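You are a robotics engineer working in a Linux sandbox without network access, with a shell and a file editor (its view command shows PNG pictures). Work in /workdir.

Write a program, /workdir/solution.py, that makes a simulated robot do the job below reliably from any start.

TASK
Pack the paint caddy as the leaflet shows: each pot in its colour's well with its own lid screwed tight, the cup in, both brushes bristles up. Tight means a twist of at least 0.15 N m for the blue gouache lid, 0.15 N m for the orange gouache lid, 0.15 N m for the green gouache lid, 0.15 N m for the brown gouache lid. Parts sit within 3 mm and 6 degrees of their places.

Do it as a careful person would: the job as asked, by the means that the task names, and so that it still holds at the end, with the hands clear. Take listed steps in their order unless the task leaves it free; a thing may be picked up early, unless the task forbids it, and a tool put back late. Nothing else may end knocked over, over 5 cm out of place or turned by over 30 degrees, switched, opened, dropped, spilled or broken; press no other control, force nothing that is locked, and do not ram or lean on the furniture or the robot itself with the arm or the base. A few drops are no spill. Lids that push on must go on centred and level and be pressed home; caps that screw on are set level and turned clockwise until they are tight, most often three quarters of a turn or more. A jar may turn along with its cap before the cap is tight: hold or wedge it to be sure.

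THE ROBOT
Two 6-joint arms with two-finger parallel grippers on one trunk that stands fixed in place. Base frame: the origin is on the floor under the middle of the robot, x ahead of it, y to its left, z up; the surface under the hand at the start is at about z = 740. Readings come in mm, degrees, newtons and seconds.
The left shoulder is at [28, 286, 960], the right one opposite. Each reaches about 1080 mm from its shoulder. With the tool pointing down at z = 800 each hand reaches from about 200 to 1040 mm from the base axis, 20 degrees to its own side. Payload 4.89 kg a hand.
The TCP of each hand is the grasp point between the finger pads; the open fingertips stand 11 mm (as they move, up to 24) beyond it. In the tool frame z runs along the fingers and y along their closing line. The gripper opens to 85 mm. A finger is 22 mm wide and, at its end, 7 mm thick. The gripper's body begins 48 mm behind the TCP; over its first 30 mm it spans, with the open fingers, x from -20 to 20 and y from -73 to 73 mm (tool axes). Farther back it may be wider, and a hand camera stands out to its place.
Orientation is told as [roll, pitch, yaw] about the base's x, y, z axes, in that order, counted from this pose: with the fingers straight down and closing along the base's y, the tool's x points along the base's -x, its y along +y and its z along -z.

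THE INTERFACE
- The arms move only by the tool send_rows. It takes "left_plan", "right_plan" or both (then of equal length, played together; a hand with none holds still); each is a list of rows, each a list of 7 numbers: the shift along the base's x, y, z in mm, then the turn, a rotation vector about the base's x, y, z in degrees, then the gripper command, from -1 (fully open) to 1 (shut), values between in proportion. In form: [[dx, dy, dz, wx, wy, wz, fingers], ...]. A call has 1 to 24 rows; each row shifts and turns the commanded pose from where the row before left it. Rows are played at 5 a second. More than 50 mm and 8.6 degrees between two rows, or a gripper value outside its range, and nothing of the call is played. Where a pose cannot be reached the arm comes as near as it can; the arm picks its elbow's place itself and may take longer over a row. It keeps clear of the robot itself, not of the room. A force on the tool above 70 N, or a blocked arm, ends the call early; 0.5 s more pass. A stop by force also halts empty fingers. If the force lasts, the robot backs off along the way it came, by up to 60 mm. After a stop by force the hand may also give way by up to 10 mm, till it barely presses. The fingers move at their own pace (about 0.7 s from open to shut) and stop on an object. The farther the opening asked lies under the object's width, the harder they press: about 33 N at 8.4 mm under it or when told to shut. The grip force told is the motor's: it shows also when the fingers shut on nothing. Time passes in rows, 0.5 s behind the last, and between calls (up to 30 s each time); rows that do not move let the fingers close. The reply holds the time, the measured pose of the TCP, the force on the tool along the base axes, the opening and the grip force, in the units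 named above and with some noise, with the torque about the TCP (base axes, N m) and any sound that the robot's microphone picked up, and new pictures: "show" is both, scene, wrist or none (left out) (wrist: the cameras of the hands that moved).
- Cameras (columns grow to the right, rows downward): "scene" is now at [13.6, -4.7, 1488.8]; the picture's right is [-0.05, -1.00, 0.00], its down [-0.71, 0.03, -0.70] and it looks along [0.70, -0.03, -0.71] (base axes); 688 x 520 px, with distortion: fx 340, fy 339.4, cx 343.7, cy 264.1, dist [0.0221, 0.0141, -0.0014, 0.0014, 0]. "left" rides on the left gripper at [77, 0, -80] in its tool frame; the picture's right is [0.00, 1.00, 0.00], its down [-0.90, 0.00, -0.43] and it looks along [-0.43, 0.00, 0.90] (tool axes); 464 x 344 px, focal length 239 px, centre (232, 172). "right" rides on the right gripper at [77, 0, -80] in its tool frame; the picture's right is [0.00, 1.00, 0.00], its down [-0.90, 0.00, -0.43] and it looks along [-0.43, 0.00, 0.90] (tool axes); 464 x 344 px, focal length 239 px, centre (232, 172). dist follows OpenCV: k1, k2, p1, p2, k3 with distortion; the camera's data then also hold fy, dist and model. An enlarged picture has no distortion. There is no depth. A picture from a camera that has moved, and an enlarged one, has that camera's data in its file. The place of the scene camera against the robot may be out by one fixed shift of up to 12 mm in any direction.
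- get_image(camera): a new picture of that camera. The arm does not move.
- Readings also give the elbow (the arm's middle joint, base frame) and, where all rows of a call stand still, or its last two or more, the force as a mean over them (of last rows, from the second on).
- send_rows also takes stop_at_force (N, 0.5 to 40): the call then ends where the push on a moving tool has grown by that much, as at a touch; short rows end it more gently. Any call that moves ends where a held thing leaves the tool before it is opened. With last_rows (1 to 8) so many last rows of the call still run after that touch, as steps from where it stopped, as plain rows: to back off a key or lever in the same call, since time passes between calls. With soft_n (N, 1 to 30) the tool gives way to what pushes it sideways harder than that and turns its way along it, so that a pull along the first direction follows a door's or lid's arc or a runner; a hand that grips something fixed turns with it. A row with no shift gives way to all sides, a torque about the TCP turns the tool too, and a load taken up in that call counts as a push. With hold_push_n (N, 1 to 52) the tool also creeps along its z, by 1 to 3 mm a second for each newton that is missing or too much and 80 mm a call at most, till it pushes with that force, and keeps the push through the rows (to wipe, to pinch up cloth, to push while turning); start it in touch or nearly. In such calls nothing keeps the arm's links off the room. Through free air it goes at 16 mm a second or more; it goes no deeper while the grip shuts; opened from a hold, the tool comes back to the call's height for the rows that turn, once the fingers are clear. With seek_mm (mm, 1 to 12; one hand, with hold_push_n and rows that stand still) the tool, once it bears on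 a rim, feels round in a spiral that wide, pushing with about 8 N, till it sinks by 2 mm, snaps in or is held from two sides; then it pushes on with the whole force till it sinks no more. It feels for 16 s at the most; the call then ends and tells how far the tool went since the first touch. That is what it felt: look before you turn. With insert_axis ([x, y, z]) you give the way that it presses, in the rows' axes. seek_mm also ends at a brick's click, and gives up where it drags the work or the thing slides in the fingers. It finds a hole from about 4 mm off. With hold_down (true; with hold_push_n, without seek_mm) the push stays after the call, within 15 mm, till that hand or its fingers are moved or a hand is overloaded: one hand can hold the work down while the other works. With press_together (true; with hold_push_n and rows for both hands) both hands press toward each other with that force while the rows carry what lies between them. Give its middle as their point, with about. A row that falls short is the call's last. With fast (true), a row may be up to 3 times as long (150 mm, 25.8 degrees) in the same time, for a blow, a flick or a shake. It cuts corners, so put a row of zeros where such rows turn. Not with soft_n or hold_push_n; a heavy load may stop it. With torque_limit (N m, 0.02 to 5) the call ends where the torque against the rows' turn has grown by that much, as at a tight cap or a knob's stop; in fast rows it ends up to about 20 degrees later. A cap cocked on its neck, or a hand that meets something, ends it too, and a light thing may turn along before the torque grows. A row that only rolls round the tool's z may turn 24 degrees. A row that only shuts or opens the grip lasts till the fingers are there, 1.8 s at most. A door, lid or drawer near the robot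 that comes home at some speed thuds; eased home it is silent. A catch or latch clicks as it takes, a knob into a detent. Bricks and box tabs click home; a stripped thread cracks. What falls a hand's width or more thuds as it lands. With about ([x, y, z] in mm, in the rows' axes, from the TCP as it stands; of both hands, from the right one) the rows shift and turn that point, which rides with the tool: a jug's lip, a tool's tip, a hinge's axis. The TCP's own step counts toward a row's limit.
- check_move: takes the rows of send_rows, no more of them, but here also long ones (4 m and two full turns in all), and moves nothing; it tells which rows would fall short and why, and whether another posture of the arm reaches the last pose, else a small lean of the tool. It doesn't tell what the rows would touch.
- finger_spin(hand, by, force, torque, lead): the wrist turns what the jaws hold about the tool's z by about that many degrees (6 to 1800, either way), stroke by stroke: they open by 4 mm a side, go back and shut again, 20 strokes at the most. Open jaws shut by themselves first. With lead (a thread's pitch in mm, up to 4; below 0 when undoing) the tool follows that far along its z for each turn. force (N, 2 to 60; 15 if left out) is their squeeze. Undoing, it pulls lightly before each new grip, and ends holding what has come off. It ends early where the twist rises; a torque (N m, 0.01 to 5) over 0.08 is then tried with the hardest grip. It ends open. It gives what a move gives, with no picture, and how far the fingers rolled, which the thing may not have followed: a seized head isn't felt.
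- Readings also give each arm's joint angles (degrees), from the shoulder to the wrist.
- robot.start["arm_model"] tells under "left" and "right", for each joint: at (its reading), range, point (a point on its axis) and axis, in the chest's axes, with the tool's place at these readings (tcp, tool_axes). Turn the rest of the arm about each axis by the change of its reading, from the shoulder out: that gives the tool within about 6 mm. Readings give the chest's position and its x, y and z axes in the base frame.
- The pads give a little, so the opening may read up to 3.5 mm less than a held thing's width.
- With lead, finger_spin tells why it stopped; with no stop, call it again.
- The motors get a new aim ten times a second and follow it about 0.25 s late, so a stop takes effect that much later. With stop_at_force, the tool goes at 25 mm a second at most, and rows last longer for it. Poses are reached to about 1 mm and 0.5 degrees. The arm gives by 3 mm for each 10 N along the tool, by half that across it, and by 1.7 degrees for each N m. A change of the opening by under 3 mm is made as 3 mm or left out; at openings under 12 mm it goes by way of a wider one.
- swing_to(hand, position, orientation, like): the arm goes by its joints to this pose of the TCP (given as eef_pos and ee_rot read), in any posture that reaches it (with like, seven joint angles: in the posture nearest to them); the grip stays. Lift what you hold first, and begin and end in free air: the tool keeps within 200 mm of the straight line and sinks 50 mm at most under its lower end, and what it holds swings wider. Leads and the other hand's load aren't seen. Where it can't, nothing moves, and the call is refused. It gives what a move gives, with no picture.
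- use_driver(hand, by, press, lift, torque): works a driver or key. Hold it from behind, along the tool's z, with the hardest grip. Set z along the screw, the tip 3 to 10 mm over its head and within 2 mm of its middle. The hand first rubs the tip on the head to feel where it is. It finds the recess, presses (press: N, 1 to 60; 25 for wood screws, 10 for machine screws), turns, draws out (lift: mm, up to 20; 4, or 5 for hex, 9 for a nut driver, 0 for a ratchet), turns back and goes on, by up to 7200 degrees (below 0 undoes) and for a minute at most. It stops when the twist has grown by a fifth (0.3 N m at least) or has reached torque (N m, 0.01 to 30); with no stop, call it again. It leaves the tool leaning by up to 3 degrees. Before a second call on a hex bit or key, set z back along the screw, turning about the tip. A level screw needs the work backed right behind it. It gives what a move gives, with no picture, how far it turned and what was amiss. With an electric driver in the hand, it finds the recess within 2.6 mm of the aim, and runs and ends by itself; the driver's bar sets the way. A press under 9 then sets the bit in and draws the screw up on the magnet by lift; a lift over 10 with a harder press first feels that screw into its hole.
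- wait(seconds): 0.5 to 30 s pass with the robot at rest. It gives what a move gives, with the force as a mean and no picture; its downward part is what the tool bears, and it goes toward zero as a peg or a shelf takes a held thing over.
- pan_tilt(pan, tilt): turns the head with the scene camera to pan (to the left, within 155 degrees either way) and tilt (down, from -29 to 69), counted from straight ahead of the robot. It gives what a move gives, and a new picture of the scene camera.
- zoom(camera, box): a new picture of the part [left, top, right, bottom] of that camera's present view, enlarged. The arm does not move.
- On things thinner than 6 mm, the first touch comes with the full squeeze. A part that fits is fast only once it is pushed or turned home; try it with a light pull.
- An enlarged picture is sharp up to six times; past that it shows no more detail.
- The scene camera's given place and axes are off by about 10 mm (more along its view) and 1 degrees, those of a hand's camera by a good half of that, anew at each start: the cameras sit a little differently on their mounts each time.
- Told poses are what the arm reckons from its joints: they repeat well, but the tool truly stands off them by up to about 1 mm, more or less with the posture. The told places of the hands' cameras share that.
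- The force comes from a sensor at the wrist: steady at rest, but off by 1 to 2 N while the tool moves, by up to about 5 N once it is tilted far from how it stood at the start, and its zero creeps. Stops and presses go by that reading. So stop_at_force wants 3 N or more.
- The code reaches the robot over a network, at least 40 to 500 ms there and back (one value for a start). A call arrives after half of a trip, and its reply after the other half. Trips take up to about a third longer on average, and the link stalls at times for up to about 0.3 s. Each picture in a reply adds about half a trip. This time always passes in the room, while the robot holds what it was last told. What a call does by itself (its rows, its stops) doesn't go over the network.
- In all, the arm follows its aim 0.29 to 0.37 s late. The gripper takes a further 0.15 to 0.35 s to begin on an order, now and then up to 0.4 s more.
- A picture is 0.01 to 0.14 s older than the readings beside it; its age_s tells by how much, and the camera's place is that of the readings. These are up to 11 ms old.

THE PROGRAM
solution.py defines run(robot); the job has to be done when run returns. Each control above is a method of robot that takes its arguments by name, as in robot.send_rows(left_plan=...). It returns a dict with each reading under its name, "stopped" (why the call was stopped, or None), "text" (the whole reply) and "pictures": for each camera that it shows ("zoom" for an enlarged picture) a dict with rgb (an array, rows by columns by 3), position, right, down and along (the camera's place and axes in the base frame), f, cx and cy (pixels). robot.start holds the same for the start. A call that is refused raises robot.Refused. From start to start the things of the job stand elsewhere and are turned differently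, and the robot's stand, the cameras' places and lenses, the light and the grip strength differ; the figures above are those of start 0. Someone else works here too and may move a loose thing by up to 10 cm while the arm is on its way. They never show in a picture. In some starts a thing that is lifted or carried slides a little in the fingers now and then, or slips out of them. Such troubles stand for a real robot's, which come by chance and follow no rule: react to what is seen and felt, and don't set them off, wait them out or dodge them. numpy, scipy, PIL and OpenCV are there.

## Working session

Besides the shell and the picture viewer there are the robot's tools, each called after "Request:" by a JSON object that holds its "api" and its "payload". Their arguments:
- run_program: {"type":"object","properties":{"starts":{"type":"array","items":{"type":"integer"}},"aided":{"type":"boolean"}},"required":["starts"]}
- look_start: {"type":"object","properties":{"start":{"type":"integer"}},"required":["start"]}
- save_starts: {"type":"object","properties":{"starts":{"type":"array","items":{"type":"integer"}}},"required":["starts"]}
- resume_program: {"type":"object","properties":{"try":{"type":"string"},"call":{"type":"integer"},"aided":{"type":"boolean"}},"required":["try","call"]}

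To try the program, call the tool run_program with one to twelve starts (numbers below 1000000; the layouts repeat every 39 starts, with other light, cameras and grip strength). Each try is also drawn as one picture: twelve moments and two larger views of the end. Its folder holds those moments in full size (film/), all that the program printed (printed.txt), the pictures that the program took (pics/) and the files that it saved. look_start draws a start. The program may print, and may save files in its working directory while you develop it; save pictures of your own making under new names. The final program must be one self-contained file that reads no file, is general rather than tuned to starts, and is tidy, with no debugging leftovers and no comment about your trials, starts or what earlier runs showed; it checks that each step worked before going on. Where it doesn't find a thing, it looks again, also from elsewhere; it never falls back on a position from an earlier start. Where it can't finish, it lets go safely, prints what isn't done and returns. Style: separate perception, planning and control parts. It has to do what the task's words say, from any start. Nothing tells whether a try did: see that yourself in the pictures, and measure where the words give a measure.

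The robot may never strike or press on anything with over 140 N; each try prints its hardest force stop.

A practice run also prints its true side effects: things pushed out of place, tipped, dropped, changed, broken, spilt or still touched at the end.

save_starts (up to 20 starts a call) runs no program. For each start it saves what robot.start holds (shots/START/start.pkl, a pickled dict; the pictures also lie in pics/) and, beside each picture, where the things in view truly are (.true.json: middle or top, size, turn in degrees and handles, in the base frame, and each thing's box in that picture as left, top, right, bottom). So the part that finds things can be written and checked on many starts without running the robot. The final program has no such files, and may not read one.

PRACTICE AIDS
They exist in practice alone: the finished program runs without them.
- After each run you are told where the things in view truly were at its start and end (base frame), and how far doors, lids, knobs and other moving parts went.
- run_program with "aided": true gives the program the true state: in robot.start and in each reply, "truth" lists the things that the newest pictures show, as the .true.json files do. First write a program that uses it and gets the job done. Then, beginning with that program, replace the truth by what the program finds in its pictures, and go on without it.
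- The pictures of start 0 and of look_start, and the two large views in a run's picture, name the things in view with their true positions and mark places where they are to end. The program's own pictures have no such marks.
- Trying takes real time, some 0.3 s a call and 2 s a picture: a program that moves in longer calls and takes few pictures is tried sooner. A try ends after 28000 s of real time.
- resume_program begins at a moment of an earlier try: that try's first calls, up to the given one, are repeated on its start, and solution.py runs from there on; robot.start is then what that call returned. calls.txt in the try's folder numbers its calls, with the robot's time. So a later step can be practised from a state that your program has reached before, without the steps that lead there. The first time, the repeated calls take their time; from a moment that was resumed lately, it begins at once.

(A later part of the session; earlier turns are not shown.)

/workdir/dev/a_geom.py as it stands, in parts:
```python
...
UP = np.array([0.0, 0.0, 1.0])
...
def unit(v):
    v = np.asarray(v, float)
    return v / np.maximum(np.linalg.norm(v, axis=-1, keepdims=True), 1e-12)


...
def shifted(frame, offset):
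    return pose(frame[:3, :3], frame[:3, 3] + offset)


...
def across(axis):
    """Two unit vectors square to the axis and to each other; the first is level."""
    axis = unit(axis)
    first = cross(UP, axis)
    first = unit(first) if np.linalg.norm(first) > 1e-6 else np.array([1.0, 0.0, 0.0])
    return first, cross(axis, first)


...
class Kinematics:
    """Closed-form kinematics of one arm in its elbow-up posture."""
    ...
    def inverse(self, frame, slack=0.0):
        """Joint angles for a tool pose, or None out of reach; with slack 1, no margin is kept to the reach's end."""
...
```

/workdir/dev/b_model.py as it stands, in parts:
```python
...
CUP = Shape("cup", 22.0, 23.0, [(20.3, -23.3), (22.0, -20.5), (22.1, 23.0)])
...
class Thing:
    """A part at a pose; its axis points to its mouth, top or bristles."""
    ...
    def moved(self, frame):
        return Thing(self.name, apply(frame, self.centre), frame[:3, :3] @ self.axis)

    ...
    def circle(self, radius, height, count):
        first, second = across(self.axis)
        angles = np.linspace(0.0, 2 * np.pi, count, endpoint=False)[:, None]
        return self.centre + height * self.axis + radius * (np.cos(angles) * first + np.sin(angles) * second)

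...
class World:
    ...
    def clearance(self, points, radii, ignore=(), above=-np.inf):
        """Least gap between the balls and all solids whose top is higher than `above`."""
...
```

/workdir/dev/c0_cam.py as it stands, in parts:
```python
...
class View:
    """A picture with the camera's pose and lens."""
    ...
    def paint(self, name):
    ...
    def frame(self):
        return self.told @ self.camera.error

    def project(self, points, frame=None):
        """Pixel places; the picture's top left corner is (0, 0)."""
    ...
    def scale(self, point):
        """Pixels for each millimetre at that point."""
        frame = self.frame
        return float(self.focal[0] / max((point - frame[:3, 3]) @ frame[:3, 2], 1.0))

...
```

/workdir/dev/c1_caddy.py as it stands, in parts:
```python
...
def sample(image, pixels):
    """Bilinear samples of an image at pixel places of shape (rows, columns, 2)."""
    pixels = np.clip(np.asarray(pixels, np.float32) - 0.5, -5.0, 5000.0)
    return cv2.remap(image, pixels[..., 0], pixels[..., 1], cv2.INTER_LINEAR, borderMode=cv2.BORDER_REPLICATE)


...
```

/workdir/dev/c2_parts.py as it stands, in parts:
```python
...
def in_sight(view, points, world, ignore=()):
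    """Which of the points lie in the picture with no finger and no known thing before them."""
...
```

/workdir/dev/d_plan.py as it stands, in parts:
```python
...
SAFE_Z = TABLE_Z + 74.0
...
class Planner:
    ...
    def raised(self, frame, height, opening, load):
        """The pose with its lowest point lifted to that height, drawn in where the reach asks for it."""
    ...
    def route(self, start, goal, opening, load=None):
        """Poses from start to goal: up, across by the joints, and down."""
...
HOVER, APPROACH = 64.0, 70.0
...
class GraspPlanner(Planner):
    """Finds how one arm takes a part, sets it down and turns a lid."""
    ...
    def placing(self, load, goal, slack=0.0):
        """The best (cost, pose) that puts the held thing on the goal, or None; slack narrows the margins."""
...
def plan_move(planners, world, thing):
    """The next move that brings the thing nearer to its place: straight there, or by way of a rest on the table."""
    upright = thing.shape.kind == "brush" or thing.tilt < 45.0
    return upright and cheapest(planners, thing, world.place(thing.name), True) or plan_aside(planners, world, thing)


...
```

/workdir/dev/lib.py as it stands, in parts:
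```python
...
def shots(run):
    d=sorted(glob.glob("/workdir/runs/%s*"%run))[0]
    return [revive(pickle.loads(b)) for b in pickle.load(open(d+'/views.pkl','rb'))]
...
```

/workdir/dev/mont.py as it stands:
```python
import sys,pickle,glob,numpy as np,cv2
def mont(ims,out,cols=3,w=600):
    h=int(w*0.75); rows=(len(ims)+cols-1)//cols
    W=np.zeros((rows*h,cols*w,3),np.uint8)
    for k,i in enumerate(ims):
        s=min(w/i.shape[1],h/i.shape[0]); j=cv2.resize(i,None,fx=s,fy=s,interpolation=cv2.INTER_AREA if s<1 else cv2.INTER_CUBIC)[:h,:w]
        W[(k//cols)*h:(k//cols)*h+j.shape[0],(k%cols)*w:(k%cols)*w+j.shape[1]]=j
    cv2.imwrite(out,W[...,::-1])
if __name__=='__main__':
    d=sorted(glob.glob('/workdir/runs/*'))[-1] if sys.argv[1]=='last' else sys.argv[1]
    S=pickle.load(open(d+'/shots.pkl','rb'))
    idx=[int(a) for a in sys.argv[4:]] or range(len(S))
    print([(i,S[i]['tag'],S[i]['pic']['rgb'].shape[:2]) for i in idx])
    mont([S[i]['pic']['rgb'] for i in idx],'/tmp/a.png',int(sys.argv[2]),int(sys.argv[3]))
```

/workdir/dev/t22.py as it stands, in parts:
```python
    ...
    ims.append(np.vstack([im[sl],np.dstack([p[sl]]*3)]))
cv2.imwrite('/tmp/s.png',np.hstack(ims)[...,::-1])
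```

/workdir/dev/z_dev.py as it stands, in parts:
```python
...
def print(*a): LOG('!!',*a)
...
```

```bash
cd /workdir/dev; python3 lg.py 016 | grep -v "injected\|STOP\|survey\|SOUND" | cut -c1-110 | head -150
```

```text
== 016_start0 1192 2683 !! Not done: brown lid, blue lid, cup | grip 32 turns 527+22 553+26
 48 60 DROP brown pot
 64 88 examine brown pot [-0.3 -1.3 0. 90. 90. ]
 102 177 DROP blue pot
 118 204 examine blue pot [ 0.2 -0.8 0. 90. 90. ]
 157 296 DROP orange pot
 172 323 examine orange pot [-0.5 -1.3 0.8 64.1 64. ]
 210 406 DROP green pot
 225 430 examine green pot [ 0.1 -0.6 0.3 0. 0. ]
 250 485 DROP brown lid
 264 511 examine brown lid [ -0.2 -0.3 -1.2 19.6 157. ]
 264 511 !! Trouble: no grasp on the brown lid
 275 542 DROP blue lid
 289 566 examine blue lid [ -1. -1.1 0.8 0. 180. ]
 292 583 look blue lid l [ -0.3 -2.1 0.9 0. 180. ]
 298 594 held [ 0.3 -1.5 -0.4 0.9 180. ] slip [-0.3 -0.4 -0.3 0.7]
 300 599 lower short 5.8 F [-0.1 -0.2 0.6]
 303 606 insert False [ 0.9 -0.8 5.9]
 306 609 held [ 0.8 -1.2 0.4 0.7 180. ] slip [0. 0.3 0.2 0.8]
 308 614 lower short 5.9 F [-0.8 0. 0.3]
 311 621 insert False [ 0.7 -0.2 5.8]
 314 624 held [ 0.9 -1.2 0. 0.3 179. ] slip [-0. -0.2 -0.1 0.4]
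 316 628 lower short 6.1 F [0. 0.2 1.2]
 319 651 seek: clock: 650.9
 320 652 insert False [ 3.2 -0.3 6.1]
 323 655 held [ 0.3 -1.5 -0. 0.9 180. ] slip [ 0. 0.1 -0.1 0.9]
 325 660 lower short 6.2 F [-0.1 0.3 0.6]
 328 682 seek: clock: 682.2
 329 683 insert False [ 3.6 -0.1 5.9]
 330 685 !! Trouble: the blue lid does not go in
 388 806 DROP green lid
 403 831 examine green lid [ 0. -1.1 -0. 36.7 36. ]
 406 851 look green lid r [-3.9 -0.8 0.5 39.6 36. ]
 412 862 held [ 0.4 -0.9 -1.4 0.3 4. ] slip [ 3.5 0.5 -5.5 0.3]
 452 954 examine brown lid [ -0.3 0.4 -1.2 19.6 156. ]
 452 954 !! Trouble: no grasp on the brown lid
 463 986 examine brown lid [ -0.3 0.3 -1.3 19.2 156. ]
 463 986 !! Trouble: no grasp on the brown lid
 474 1017 examine blue lid [ -0. -1. 1.3 5. 180. ]
 476 1028 look blue lid l [ 0.5 -1.5 1.3 0. 180. ]
 482 1038 held [ 0.2 -0.8 0.2 1.2 179. ] slip [ 0.3 -0.4 -0.5 1.1]
 484 1043 lower short 6.3 F [-0.6 0.8 0.1]
 487 1050 insert False [0.3 0.4 6. ]
 490 1052 held [ 1.1 -0.7 0.3 1.2 180. ] slip [ 0.4 0.2 -0.1 1. ]
 492 1058 lower short 6.5 F [-0.8 0.3 0.8]
 495 1064 insert False [0.5 0.2 6.2]
 498 1068 held [ 0.2 -1.5 0.2 0.5 179. ] slip [ 0. -0.5 -0.3 0.2]
 500 1073 lower short 6.2 F [-0.9 0. 0.9]
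 503 1095 seek: clock: 1095.1
 504 1096 insert False [3.2 0.2 5.9]
 507 1099 held [ 0.8 -1.4 0.3 1.1 179. ] slip [-0. 0.3 -0.1 0.8]
 509 1104 lower short 5.6 F [-0.2 -0.8 0.6]
 512 1127 seek: clock: 1126.8
 513 1128 insert False [3.4 0. 5.6]
 514 1129 !! Trouble: the blue lid does not go in
 529 1155 examine blue lid [ -0.2 -1.2 0.9 0. 180. ]
 531 1164 look blue lid l [ 0. -1.3 0.9 0. 180. ]
 537 1174 held [ 0.4 -1.5 0.7 1.2 180. ] slip [ 0. -0.5 0.2 1.2]
 539 1179 lower short 6.6 F [ 0. -0.2 1. ]
 542 1186 insert False [ 0.3 -0.7 6.5]
 545 1188 held [ -0. -1.2 0.1 0.6 179. ] slip [-0. -0. -0.2 0.4]
 547 1194 lower short 6.5 F [0.1 0.1 1.7]
 550 1200 insert False [ 0.3 -0.3 6.4]
 553 1203 held [ 0.1 -0.9 0.1 0.2 179. ] slip [0.2 0.2 0. 0.1]
 555 1208 lower short 6.7 F [-0.3 -0.3 0.3]
 558 1231 seek: clock: 1230.7
 559 1232 insert False [ 3.8 -0.2 6.2]
 562 1235 held [ 0.9 -1. 0.6 1. 179. ] slip [ 0.3 0. -0.2 0.7]
 564 1240 lower short 6.4 F [0. 0.3 0. ]
 567 1262 seek: clock: 1262.0
 568 1263 insert False [ 3.9 -0. 6.2]
 569 1265 !! Trouble: the blue lid does not go in
 584 1290 examine brown lid [ 0. 0. -1.1 19.7 156. ]
 584 1290 !! Trouble: no grasp on the brown lid
 595 1320 examine brown lid [ 0.1 -0. -1.1 19.7 156. ]
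 595 1320 !! Trouble: no grasp on the brown lid
 606 1350 examine blue lid [ -0.5 -0.7 1.3 4.5 180. ]
 608 1358 look blue lid l [ 0.1 -0.7 1.2 0. 180. ]
 614 1367 held [ 0.4 -1.5 0.1 1. 180. ] slip [ 0.4 -0.3 -0.4 1. ]
 616 1372 lower short 6.4 F [0.6 0.4 0.2]
 619 1378 insert False [0.4 0.2 6.2]
 622 1381 held [ 0.2 -1.3 0.7 0.7 179. ] slip [-0.2 -0.2 -0.2 0.6]
 624 1386 lower short 6.5 F [ 0.2 -0.1 0.8]
 627 1393 insert False [0.5 0.2 6.3]
 630 1395 held [ 0.5 -1.6 0.4 0.7 179. ] slip [0.2 0.1 0.5 0.6]
 632 1400 lower short 6.7 F [-0.3 -0.1 0.4]
 635 1423 seek: clock: 1422.8
 636 1424 insert False [ 3. -0.6 6.4]
 639 1427 held [ 0.1 -1.7 0.7 0.6 179. ] slip [ 0.1 -0.1 -0.4 0.7]
 641 1432 lower short 6.5 F [-0.1 0.8 0.8]
 644 1454 seek: clock: 1454.0
 645 1455 insert False [2.8 0. 6.2]
 646 1456 !! Trouble: the blue lid does not go in
 661 1482 examine blue lid [ -0.2 -0.8 1.3 5.1 180. ]
 663 1493 look blue lid l [ 0.5 -1.2 1.3 0. 180. ]
 669 1503 held [ 0.4 -1.5 0.4 0.9 180. ] slip [ 0.1 -0.4 -0.7 1. ]
 671 1509 lower short 6.4 F [ 0.2 -0.2 1. ]
 674 1515 insert False [ 0.2 -0.3 5.7]
 677 1518 held [ 0.6 -1.1 -0.3 0.6 180. ] slip [-0.2 -0.3 -0.2 0.9]
 679 1523 lower short 6.1 F [-0.3 -0.5 0.9]
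 682 1530 insert False [ 0.1 -0.4 6. ]
 685 1532 held [ 0. -1.1 0.6 0.4 179. ] slip [0.1 0.2 0.6 0.5]
 687 1538 lower short 6.6 F [1. 0.5 1. ]
 690 1560 seek: clock: 1560.0
 691 1561 insert False [ 3.6 -0.5 6.4]
 694 1564 held [ 0.6 -1.5 -0.5 1.2 180. ] slip [ 0.2 0.4 -0.6 1. ]
 696 1569 lower short 6.0 F [-0.4 0.1 0.1]
 699 1591 seek: clock: 1591.3
 700 1592 insert False [3.4 0.5 5.6]
 701 1594 !! Trouble: the blue lid does not go in
 716 1620 examine brown lid [ -0.4 -0.3 -1.4 18.8 156. ]
 716 1620 !! Trouble: no grasp on the brown lid
 727 1650 examine blue lid [ 0.2 -0.6 1. 5.2 180. ]
 729 1659 look blue lid l [ 0.9 -1. 0.8 0. 180. ]
 735 1668 held [ 0.9 -1.1 0.1 1.4 180. ] slip [ 0.1 -0.5 -0.1 1.2]
 737 1674 lower short 6.9 F [-0.2 -0.4 0.7]
 740 1680 insert False [ 0.3 -0.4 6.8]
 743 1683 held [ 0.5 -0.8 0.6 0.7 179. ] slip [-0.2 0.3 0. 0.4]
 745 1688 lower short 6.5 F [ 0.1 -0.3 1.1]
 748 1695 insert False [ 0.6 -0.3 6.4]
 751 1698 held [ 0.3 -1.4 0.4 0.7 179. ] slip [-0.1 -0. 0.2 0.4]
 753 1703 lower short 6.8 F [ 0.5 -0.5 0.8]
 756 1725 seek: clock: 1725.2
 757 1726 insert False [3. 0.3 6.3]
 760 1729 held [ 0. -1. 0.1 0.7 179. ] slip [ 0. -0.3 -0.1 0.7]
 762 1734 lower short 6.5 F [-0.4 -0.1 0.6]
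 765 1757 seek: clock: 1756.8
 766 1758 insert False [3.7 0.7 6.3]
 767 1759 !! Trouble: the blue lid does not go in
 784 1787 held [-1.1 -0.9 0.4 3.1 0. ] slip [ 0.1 -0.2 0.9 3. ]
 786 1791 lower short 29.1 F [ 1.1 -1.2 -3. ]
 786 1791 insert False [ 0.8 0.2 29.1]
 788 1794 DROP cup
 802 1820 examine cup [-0.1 0.1 0.3 90. 90. ]
 825 1882 held [ 1.2 -2.1 -0.4 0.4 0. ] slip [ 2.1 -1.5 -1.1 0.5]
 840 1913 lower short 26.9 F [-0.2 -0.1 0.9]
 840 1913 insert False [-0.3 -0.4 26.9]
 845 1920 lower short 27.2 F [ 0. -0.1 1. ]
 845 1920 insert False [ 0.1 -0. 27.2]
 850 1927 lower short 27.1 F [-0.8 -0.2 1. ]
 850 1927 insert False [ 0.2 -0. 27.1]
 855 1935 lower short 13.3 F [-0.2 -0.1 0.8]
 858 1958 seek: clock: 1958.0
 859 1959 insert False [ 0.1 1.5 11.3]
 860 1961 !! Trouble: the cup does not go in
 862 1964 held [ 0.6 0.7 -1. 4.9 8. ] slip [-0.2 0.2 0.6 4.9]
 881 1998 lower short 13.4 F [-0.5 0.1 1.2]
 884 2004 insert False [ 0.4 0.3 13.2]
 889 2012 lower short 12.9 F [0.2 0.1 0.9]
 892 2019 insert False [ 0.3 0.3 12.5]
```

```bash
cd /workdir/dev; cat > t23.py <<'E'
from lib import *
ims=[]
for a in sys.argv[1:]:
    run,ns=a.split(':'); S=shots(run)
    for n in ns.split(','):
      for s in [s for s in S if s['n']==int(n)]:
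        v=s['view']; name=s.get('name') or s['thing'].name; q=s['T'][name]; c=v.project(np.array(q['centre'])); h=45*v.scale(np.array(q['centre']))
        M=np.array([[115/h,0,115-c[0]*115/h],[0,115/h,115-c[1]*115/h]]); im=cv2.warpAffine(v.rgb,M,(230,230),flags=cv2.INTER_CUBIC)
        cv2.putText(im,'%s %s t%d'%(n,v.camera.name[0],q['tilt']),(3,14),0,.5,(255,255,0),1); ims.append(im)
while len(ims)%7: ims.append(np.zeros_like(ims[0]))
cv2.imwrite('/tmp/s.png',np.vstack([np.hstack(ims[i:i+7]) for i in range(0,len(ims),7)])[...,::-1])
E
python3 lg.py 016_start11 016_start8 | grep "examine\|Trouble" | grep -v injected | cut -c1-90 | awk '!s[$4 $5 $6 $NF]++' | head -40; python3 t23.py 016_start0:264,289,292,403,406,802
```

```text
 61 93 examine brown pot [0.9 0.1 0. 0. 0. ]
 100 175 examine blue pot [1.3 0.3 0. 0. 0. ]
 127 230 examine orange pot [-0.7 -0.2 0.3 0. 0. ]
 166 309 examine green pot [0.2 0.2 0.3 0. 0. ]
 205 387 examine brown lid [0.7 0.5 0.5 0. 0. ]
 268 540 examine blue lid [-0.2 0.8 0.8 0. 0. ]
 332 692 examine orange lid [0.4 0.7 0.8 0. 0. ]
 396 846 examine green lid [ 0.4 0.5 -0.4 24. 28. ]
 399 862 !! Trouble: the green lid is not where it was
 461 1012 examine cup [ 0.8 -0.2 1.3 93.3 90. ]
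 484 1064 examine cup [1. 0.4 0. 0. 0. ]
 522 1142 examine thick brush [ 0.1 0.3 0. 90. 90. ]
 545 1203 !! Trouble: the fingers missed the thick brush
 61 93 examine brown pot [ -0.5 0.6 1.9 116.5 118. ]
 81 149 !! Trouble: the left hand did not arrive: stopped in row 20 (left hand): the held 
 110 202 examine blue pot [0.5 0.1 0.3 0. 0. ]
 166 314 examine green pot [ 0.4 -0.2 0. 90. 90. ]
 293 604 examine blue lid [ 0.5 -0.2 -0.3 28.6 28. ]
 346 715 !! Trouble: the right hand did not arrive: stopped in row 4 (right hand): the hel
 459 982 !! Trouble: the green lid does not go in
 516 1127 !! Trouble: the blue lid does not go in
1033 2373 examine cup [-0.2 1.5 0. 90. 89. ]
1053 2422 !! Trouble: the right hand did not arrive: stopped in row 9 (right hand): the he
1066 2444 examine cup [-0.6 1. 0. 90. 90. ]
```

View /tmp/s.png

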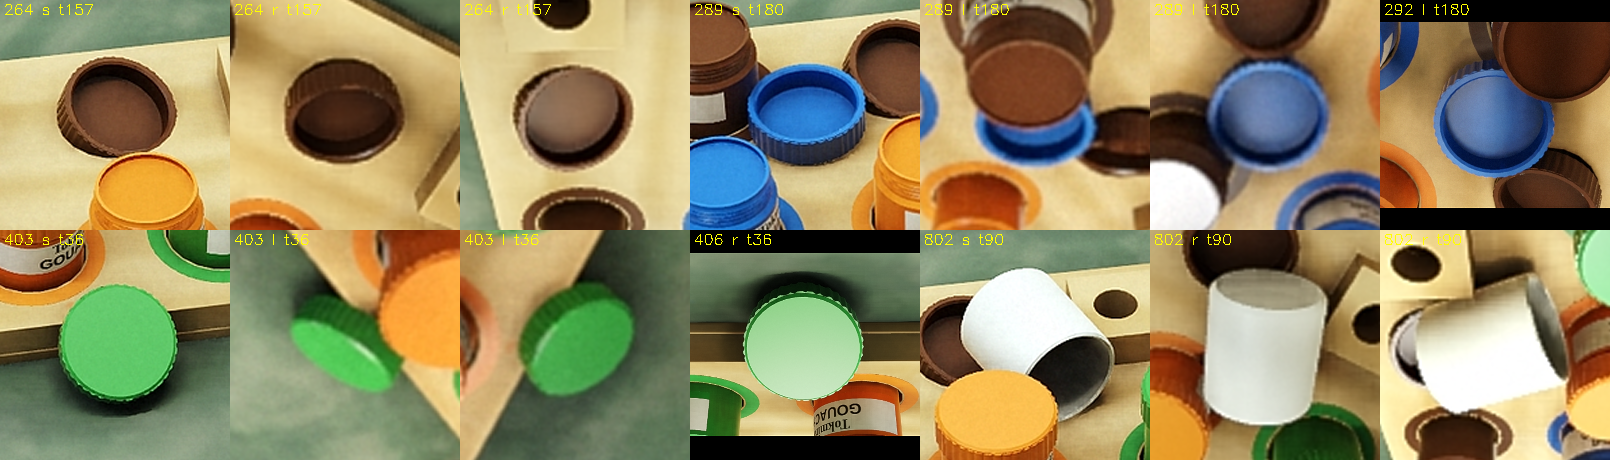

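```bash
cd /workdir/dev; cat > t24.py <<'E'
from lib import *
import pickle
rows=[]
for d in sorted(glob.glob('/workdir/runs/01[56]*')):
  seen=set()
  for s in shots(d.split('/')[-1]):
    t=s.get('seen')
    if not t or s['tag'] not in('examine','look') or t.shape.kind=='brush': continue
    q=s['T'][t.name]; key=(t.name,s['tag'],s['view'].camera.name,tuple(np.round(np.array(q['centre'])/10)),tuple(np.round(s['view'].frame[:3,2]*3)))
    if key in seen or np.linalg.norm(t.centre-q['centre'])>3: continue
    seen.add(key); rows.append((d[-10:],s,t,q))
pickle.dump([(a,s['n'],s['view'].__dict__|{'tone':None,'maps':{}},s['world'],t,q) for a,s,t,q in rows],open('/tmp/ends.pkl','wb')); print(len(rows))
E
cat > t25.py <<'E'
from lib import *
def metrics(v,t,W):
    to=unit(v.frame[:3,3]-t.centre); c=to@t.axis; end=np.sign(c); R=t.shape.radius
    radii=np.arange(2.0,R+.1,1.0); pts=np.array([t.circle(r,end*t.shape.half,32) for r in radii])
    ok=in_sight(v,pts.reshape(-1,3),W,(t.name,)).reshape(len(radii),32)
    tone=sample(cv2.GaussianBlur(v.tone.mean(-1),(0,0),max(.6*v.scale(t.centre),.6)),v.project(pts))
    m=ok&(radii[:,None]<=R-4)
    if m.mean()<.4: return end,abs(c),np.nan,np.nan
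    x,y=((pts-t.centre)@np.array(across(t.axis)).T)[m].T/R
    A=np.column_stack([x**i*y**j for i in range(3) for j in range(3-i)]); w=np.hypot(x,y)**.5
    res=(tone[m]-A@np.linalg.lstsq(A*w[:,None],tone[m]*w,rcond=None)[0])
    lead=(tone[-4:].max(0)-tone[-6])[ok.all(0)]
    return end,abs(c),np.sqrt(np.mean((res*w)**2))/tone[m].mean()*100,np.median(lead)/tone[m].mean()*100 if len(lead)>8 else np.nan
out={}; ims=[]
for a,n,vd,W,t,q in pickle.load(open('/tmp/ends.pkl','rb')):
    v=View.__new__(View); v.__dict__.update(vd); v.tone=np.sqrt(v.rgb.astype(np.float32)/255+.02)
    end,c,r,l=metrics(v,t,W)
    if np.isnan(r) or c<.3: continue
    if abs(q['tilt']-90)>10:
        top=(end>0)==(abs(t.tilt-q['tilt'])<45); out.setdefault((t.shape.kind,'top' if top else 'bottom'),[]).append((r,l,c))
    elif t.shape is CUP:
        cc=v.project(t.centre); h=40*v.scale(t.centre); im=cv2.warpAffine(v.rgb,np.array([[80/h,0,80-cc[0]*80/h],[0,80/h,80-cc[1]*80/h]]),(160,160)); cv2.putText(im,'%.1f %.0f c%.1f %+d'%(r,l,c,end),(2,12),0,.45,(255,0,255),1); ims.append(im)
for k,x in out.items(): x=np.array(x); print(k,len(x),'rough',np.percentile(x[:,0],[0,10,50,90,100]),'rim',np.nanpercentile(x[:,1],[0,10,50,90,100]))
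while len(ims)%8: ims.append(np.zeros_like(ims[0]))
cv2.imwrite('/tmp/s.png',np.vstack([np.hstack(ims[i:i+8]) for i in range(0,len(ims),8)])[...,::-1])
E
python3 t24.py; python3 t25.py
cat > t26.py <<'E'
from lib import *
s=[s for s in shots('016_start8') if s['tag']=='look'][-1]; W=s['world']; st=pickle.load(open('/workdir/shots/8/start.pkl','rb'))
P={k:GraspPlanner(Kinematics(st,k),W) for k in('left','right')}; t=s['seen']; m=plan_move(P,W,t); p=P[m.side]; del W.things[t.name]
load=t.moved(np.linalg.inv(m.grasp)); a=shifted(m.grasp,16*UP); b=shifted(p.placing(load,m.goal)[1],HOVER*UP)
print(m.side,m.goal.centre,m.goal.axis,p.kin.inverse(a),p.kin.inverse(b),p.route(a,b,12,load) is not None)
for h in (0,25,60,100,160):
    e=[p.raised(f,SAFE_Z+h,12,load) for f in (a,b)]
    print(h,[f is not None and round(p.clearance([f],12,load,1.0,ignore=(t.name,)),1) for f in e])
E
python3 t26.py
```

```text
218
('pot', 'top') 65 rough [ 1.76  2.21  3.26  4.69 11.09] rim [ 6.41 11.96 25.51 59.34 88.23]
('lid', 'top') 51 rough [0.09 0.18 0.77 1.91 3.35] rim [-2.36 -0.25  0.33  4.83 13.1 ]
('cup', 'top') 19 rough [1.28 1.64 4.97 7.37 7.6 ] rim [28.91 31.79 46.86 58.62 70.02]
('pot', 'bottom') 3 rough [1.15 1.54 3.09 3.11 3.11] rim [13.19 15.7  25.74 50.44 56.62]
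('lid', 'bottom') 38 rough [ 4.27  5.73  7.42 12.09 17.85] rim [13.27 19.61 42.02 74.72 84.98]
right [ 571. -204.  746.] [-1.  0.  0.] [-11.21  62.5   47.09 103.09  60.65 166.93] [  8.53  22.29 113.41 135.71  90.     8.53] True
0 [47.1, 74.0]
25 [61.0, 99.0]
60 [61.0, 134.0]
100 [61.0, 174.0]
160 [61.0, 234.0]Traceback (most recent call last):
  File "/workdir/dev/t25.py", line 25, in <module>
    cv2.imwrite('/tmp/s.png',np.vstack([np.hstack(ims[i:i+8]) for i in range(0,len(ims),8)])[...,::-1])
                             ~~~~~~~~~^^^^^^^^^^^^^^^^^^^^^^^^^^^^^^^^^^^^^^^^^^^^^^^^^^^^^^
    return _nx.concatenate(arrs, 0, dtype=dtype, casting=casting)
           ~~~~~~~~~~~~~~~^^^^^^^^^^^^^^^^^^^^^^^^^^^^^^^^^^^^^^^
ValueError: need at least one array to concatenate
```

View /tmp/s.png

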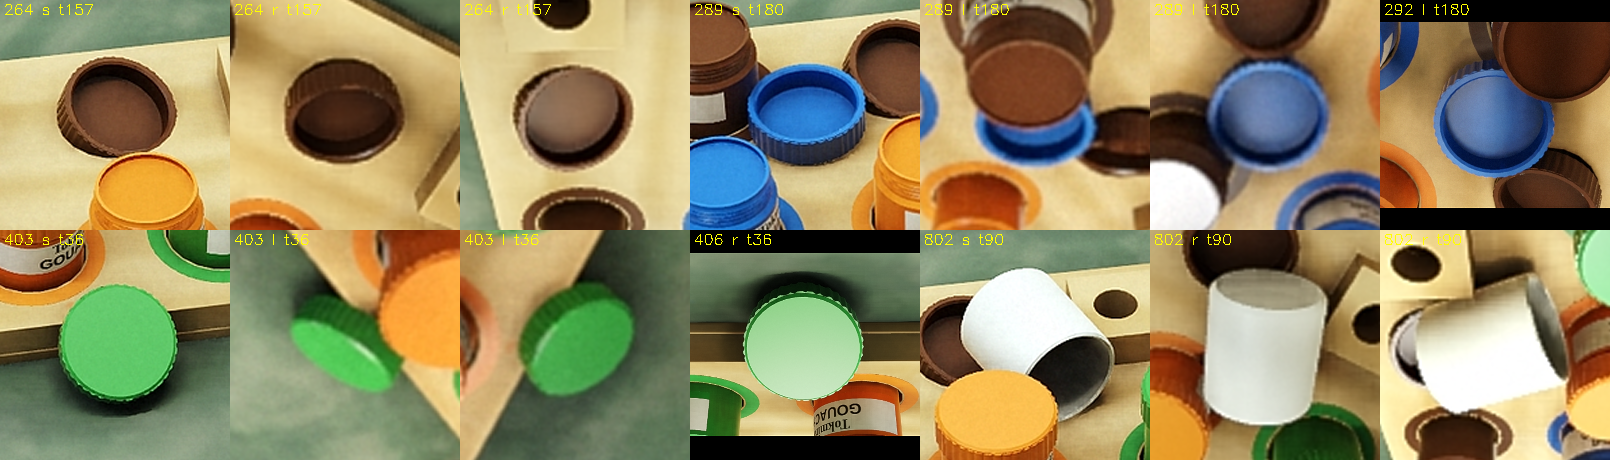

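```bash
cd /workdir/dev; sed -i 's/elif t.shape is CUP:/elif t.shape.kind=="cup":/' t25.py; python3 t25.py >/dev/null; cat > t27.py <<'E'
from lib import *
prof=[]
for a,n,vd,W,t,q in pickle.load(open('/tmp/ends.pkl','rb')):
    if t.shape.kind!='pot': continue
    v=View.__new__(View); v.__dict__.update(vd); t=Thing(t.name,t.centre,t.axis)
    hs=np.arange(-24,24.1,2); pts=np.array([t.circle(21,h,36) for h in hs]); to=unit(v.frame[:3,3]-t.centre)
    face=unit(pts[0]-pts[0].mean(0))@to>.25
    if face.sum()<4: continue
    w=sample(v.paint('white')*(1-v.paint(t.colour)),v.project(pts[:,face])).mean(1)
    if t.tilt<10: prof.append(w)
    else: print(a,n,v.camera.name[0],'tilt %.0f lead %.2f'%(t.tilt,w[(hs>=-12)&(hs<=-6)].mean()-w[(hs>=6)&(hs<=12)].mean()),end=' | ')
print(); print(hs); print(np.mean(prof,0))
E
python3 t27.py
```

```text
015_start2 73 r tilt 90 lead -0.60 | 015_start5 90 r tilt 90 lead -0.20 | 016_start0 64 s tilt 90 lead -0.31 | 016_start0 64 l tilt 90 lead -0.02 | 016_start0 64 l tilt 90 lead -0.47 | 016_start0 67 r tilt 90 lead -0.25 | 016_start0 118 s tilt 90 lead -0.64 | 016_start0 118 l tilt 90 lead -0.56 | 016_start0 118 l tilt 90 lead -0.52 | 016_start0 121 r tilt 90 lead -0.75 | 016_start0 172 s tilt 64 lead -0.38 | 016_start0 172 l tilt 64 lead -0.41 | 016_start0 172 l tilt 64 lead -0.24 | 016_start0 175 l tilt 64 lead -0.40 | 016_start8 61 s tilt 117 lead -0.53 | 016_start8 61 l tilt 117 lead -0.16 | 016_start8 61 l tilt 117 lead -0.53 | 016_start8 63 l tilt 116 lead -0.37 | 016_start8 76 l tilt 90 lead -0.50 | 016_start8 166 s tilt 90 lead -0.38 | 016_start8 166 l tilt 90 lead -0.78 | 016_start8 166 l tilt 90 lead -0.67 | 016_start8 169 r tilt 90 lead -0.70 | 016_start8 203 s tilt 90 lead -0.31 | 016_start8 203 l tilt 90 lead -0.78 | 016_start8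 203 l tilt 90 lead -0.24 | 016_start8 205 l tilt 90 lead -0.45 | 
[-24. -22. -20. -18. -16. -14. -12. -10.  -8.  -6.  -4.  -2.   0.   2.   4.   6.   8.  10.  12.  14.  16.  18.  20.  22.  24.]
[0.02 0.03 0.01 0.   0.   0.01 0.   0.   0.   0.01 0.1  0.52 0.51 0.52 0.56 0.55 0.53 0.43 0.03 0.01 0.01 0.01 0.01 0.01 0.  ]
```

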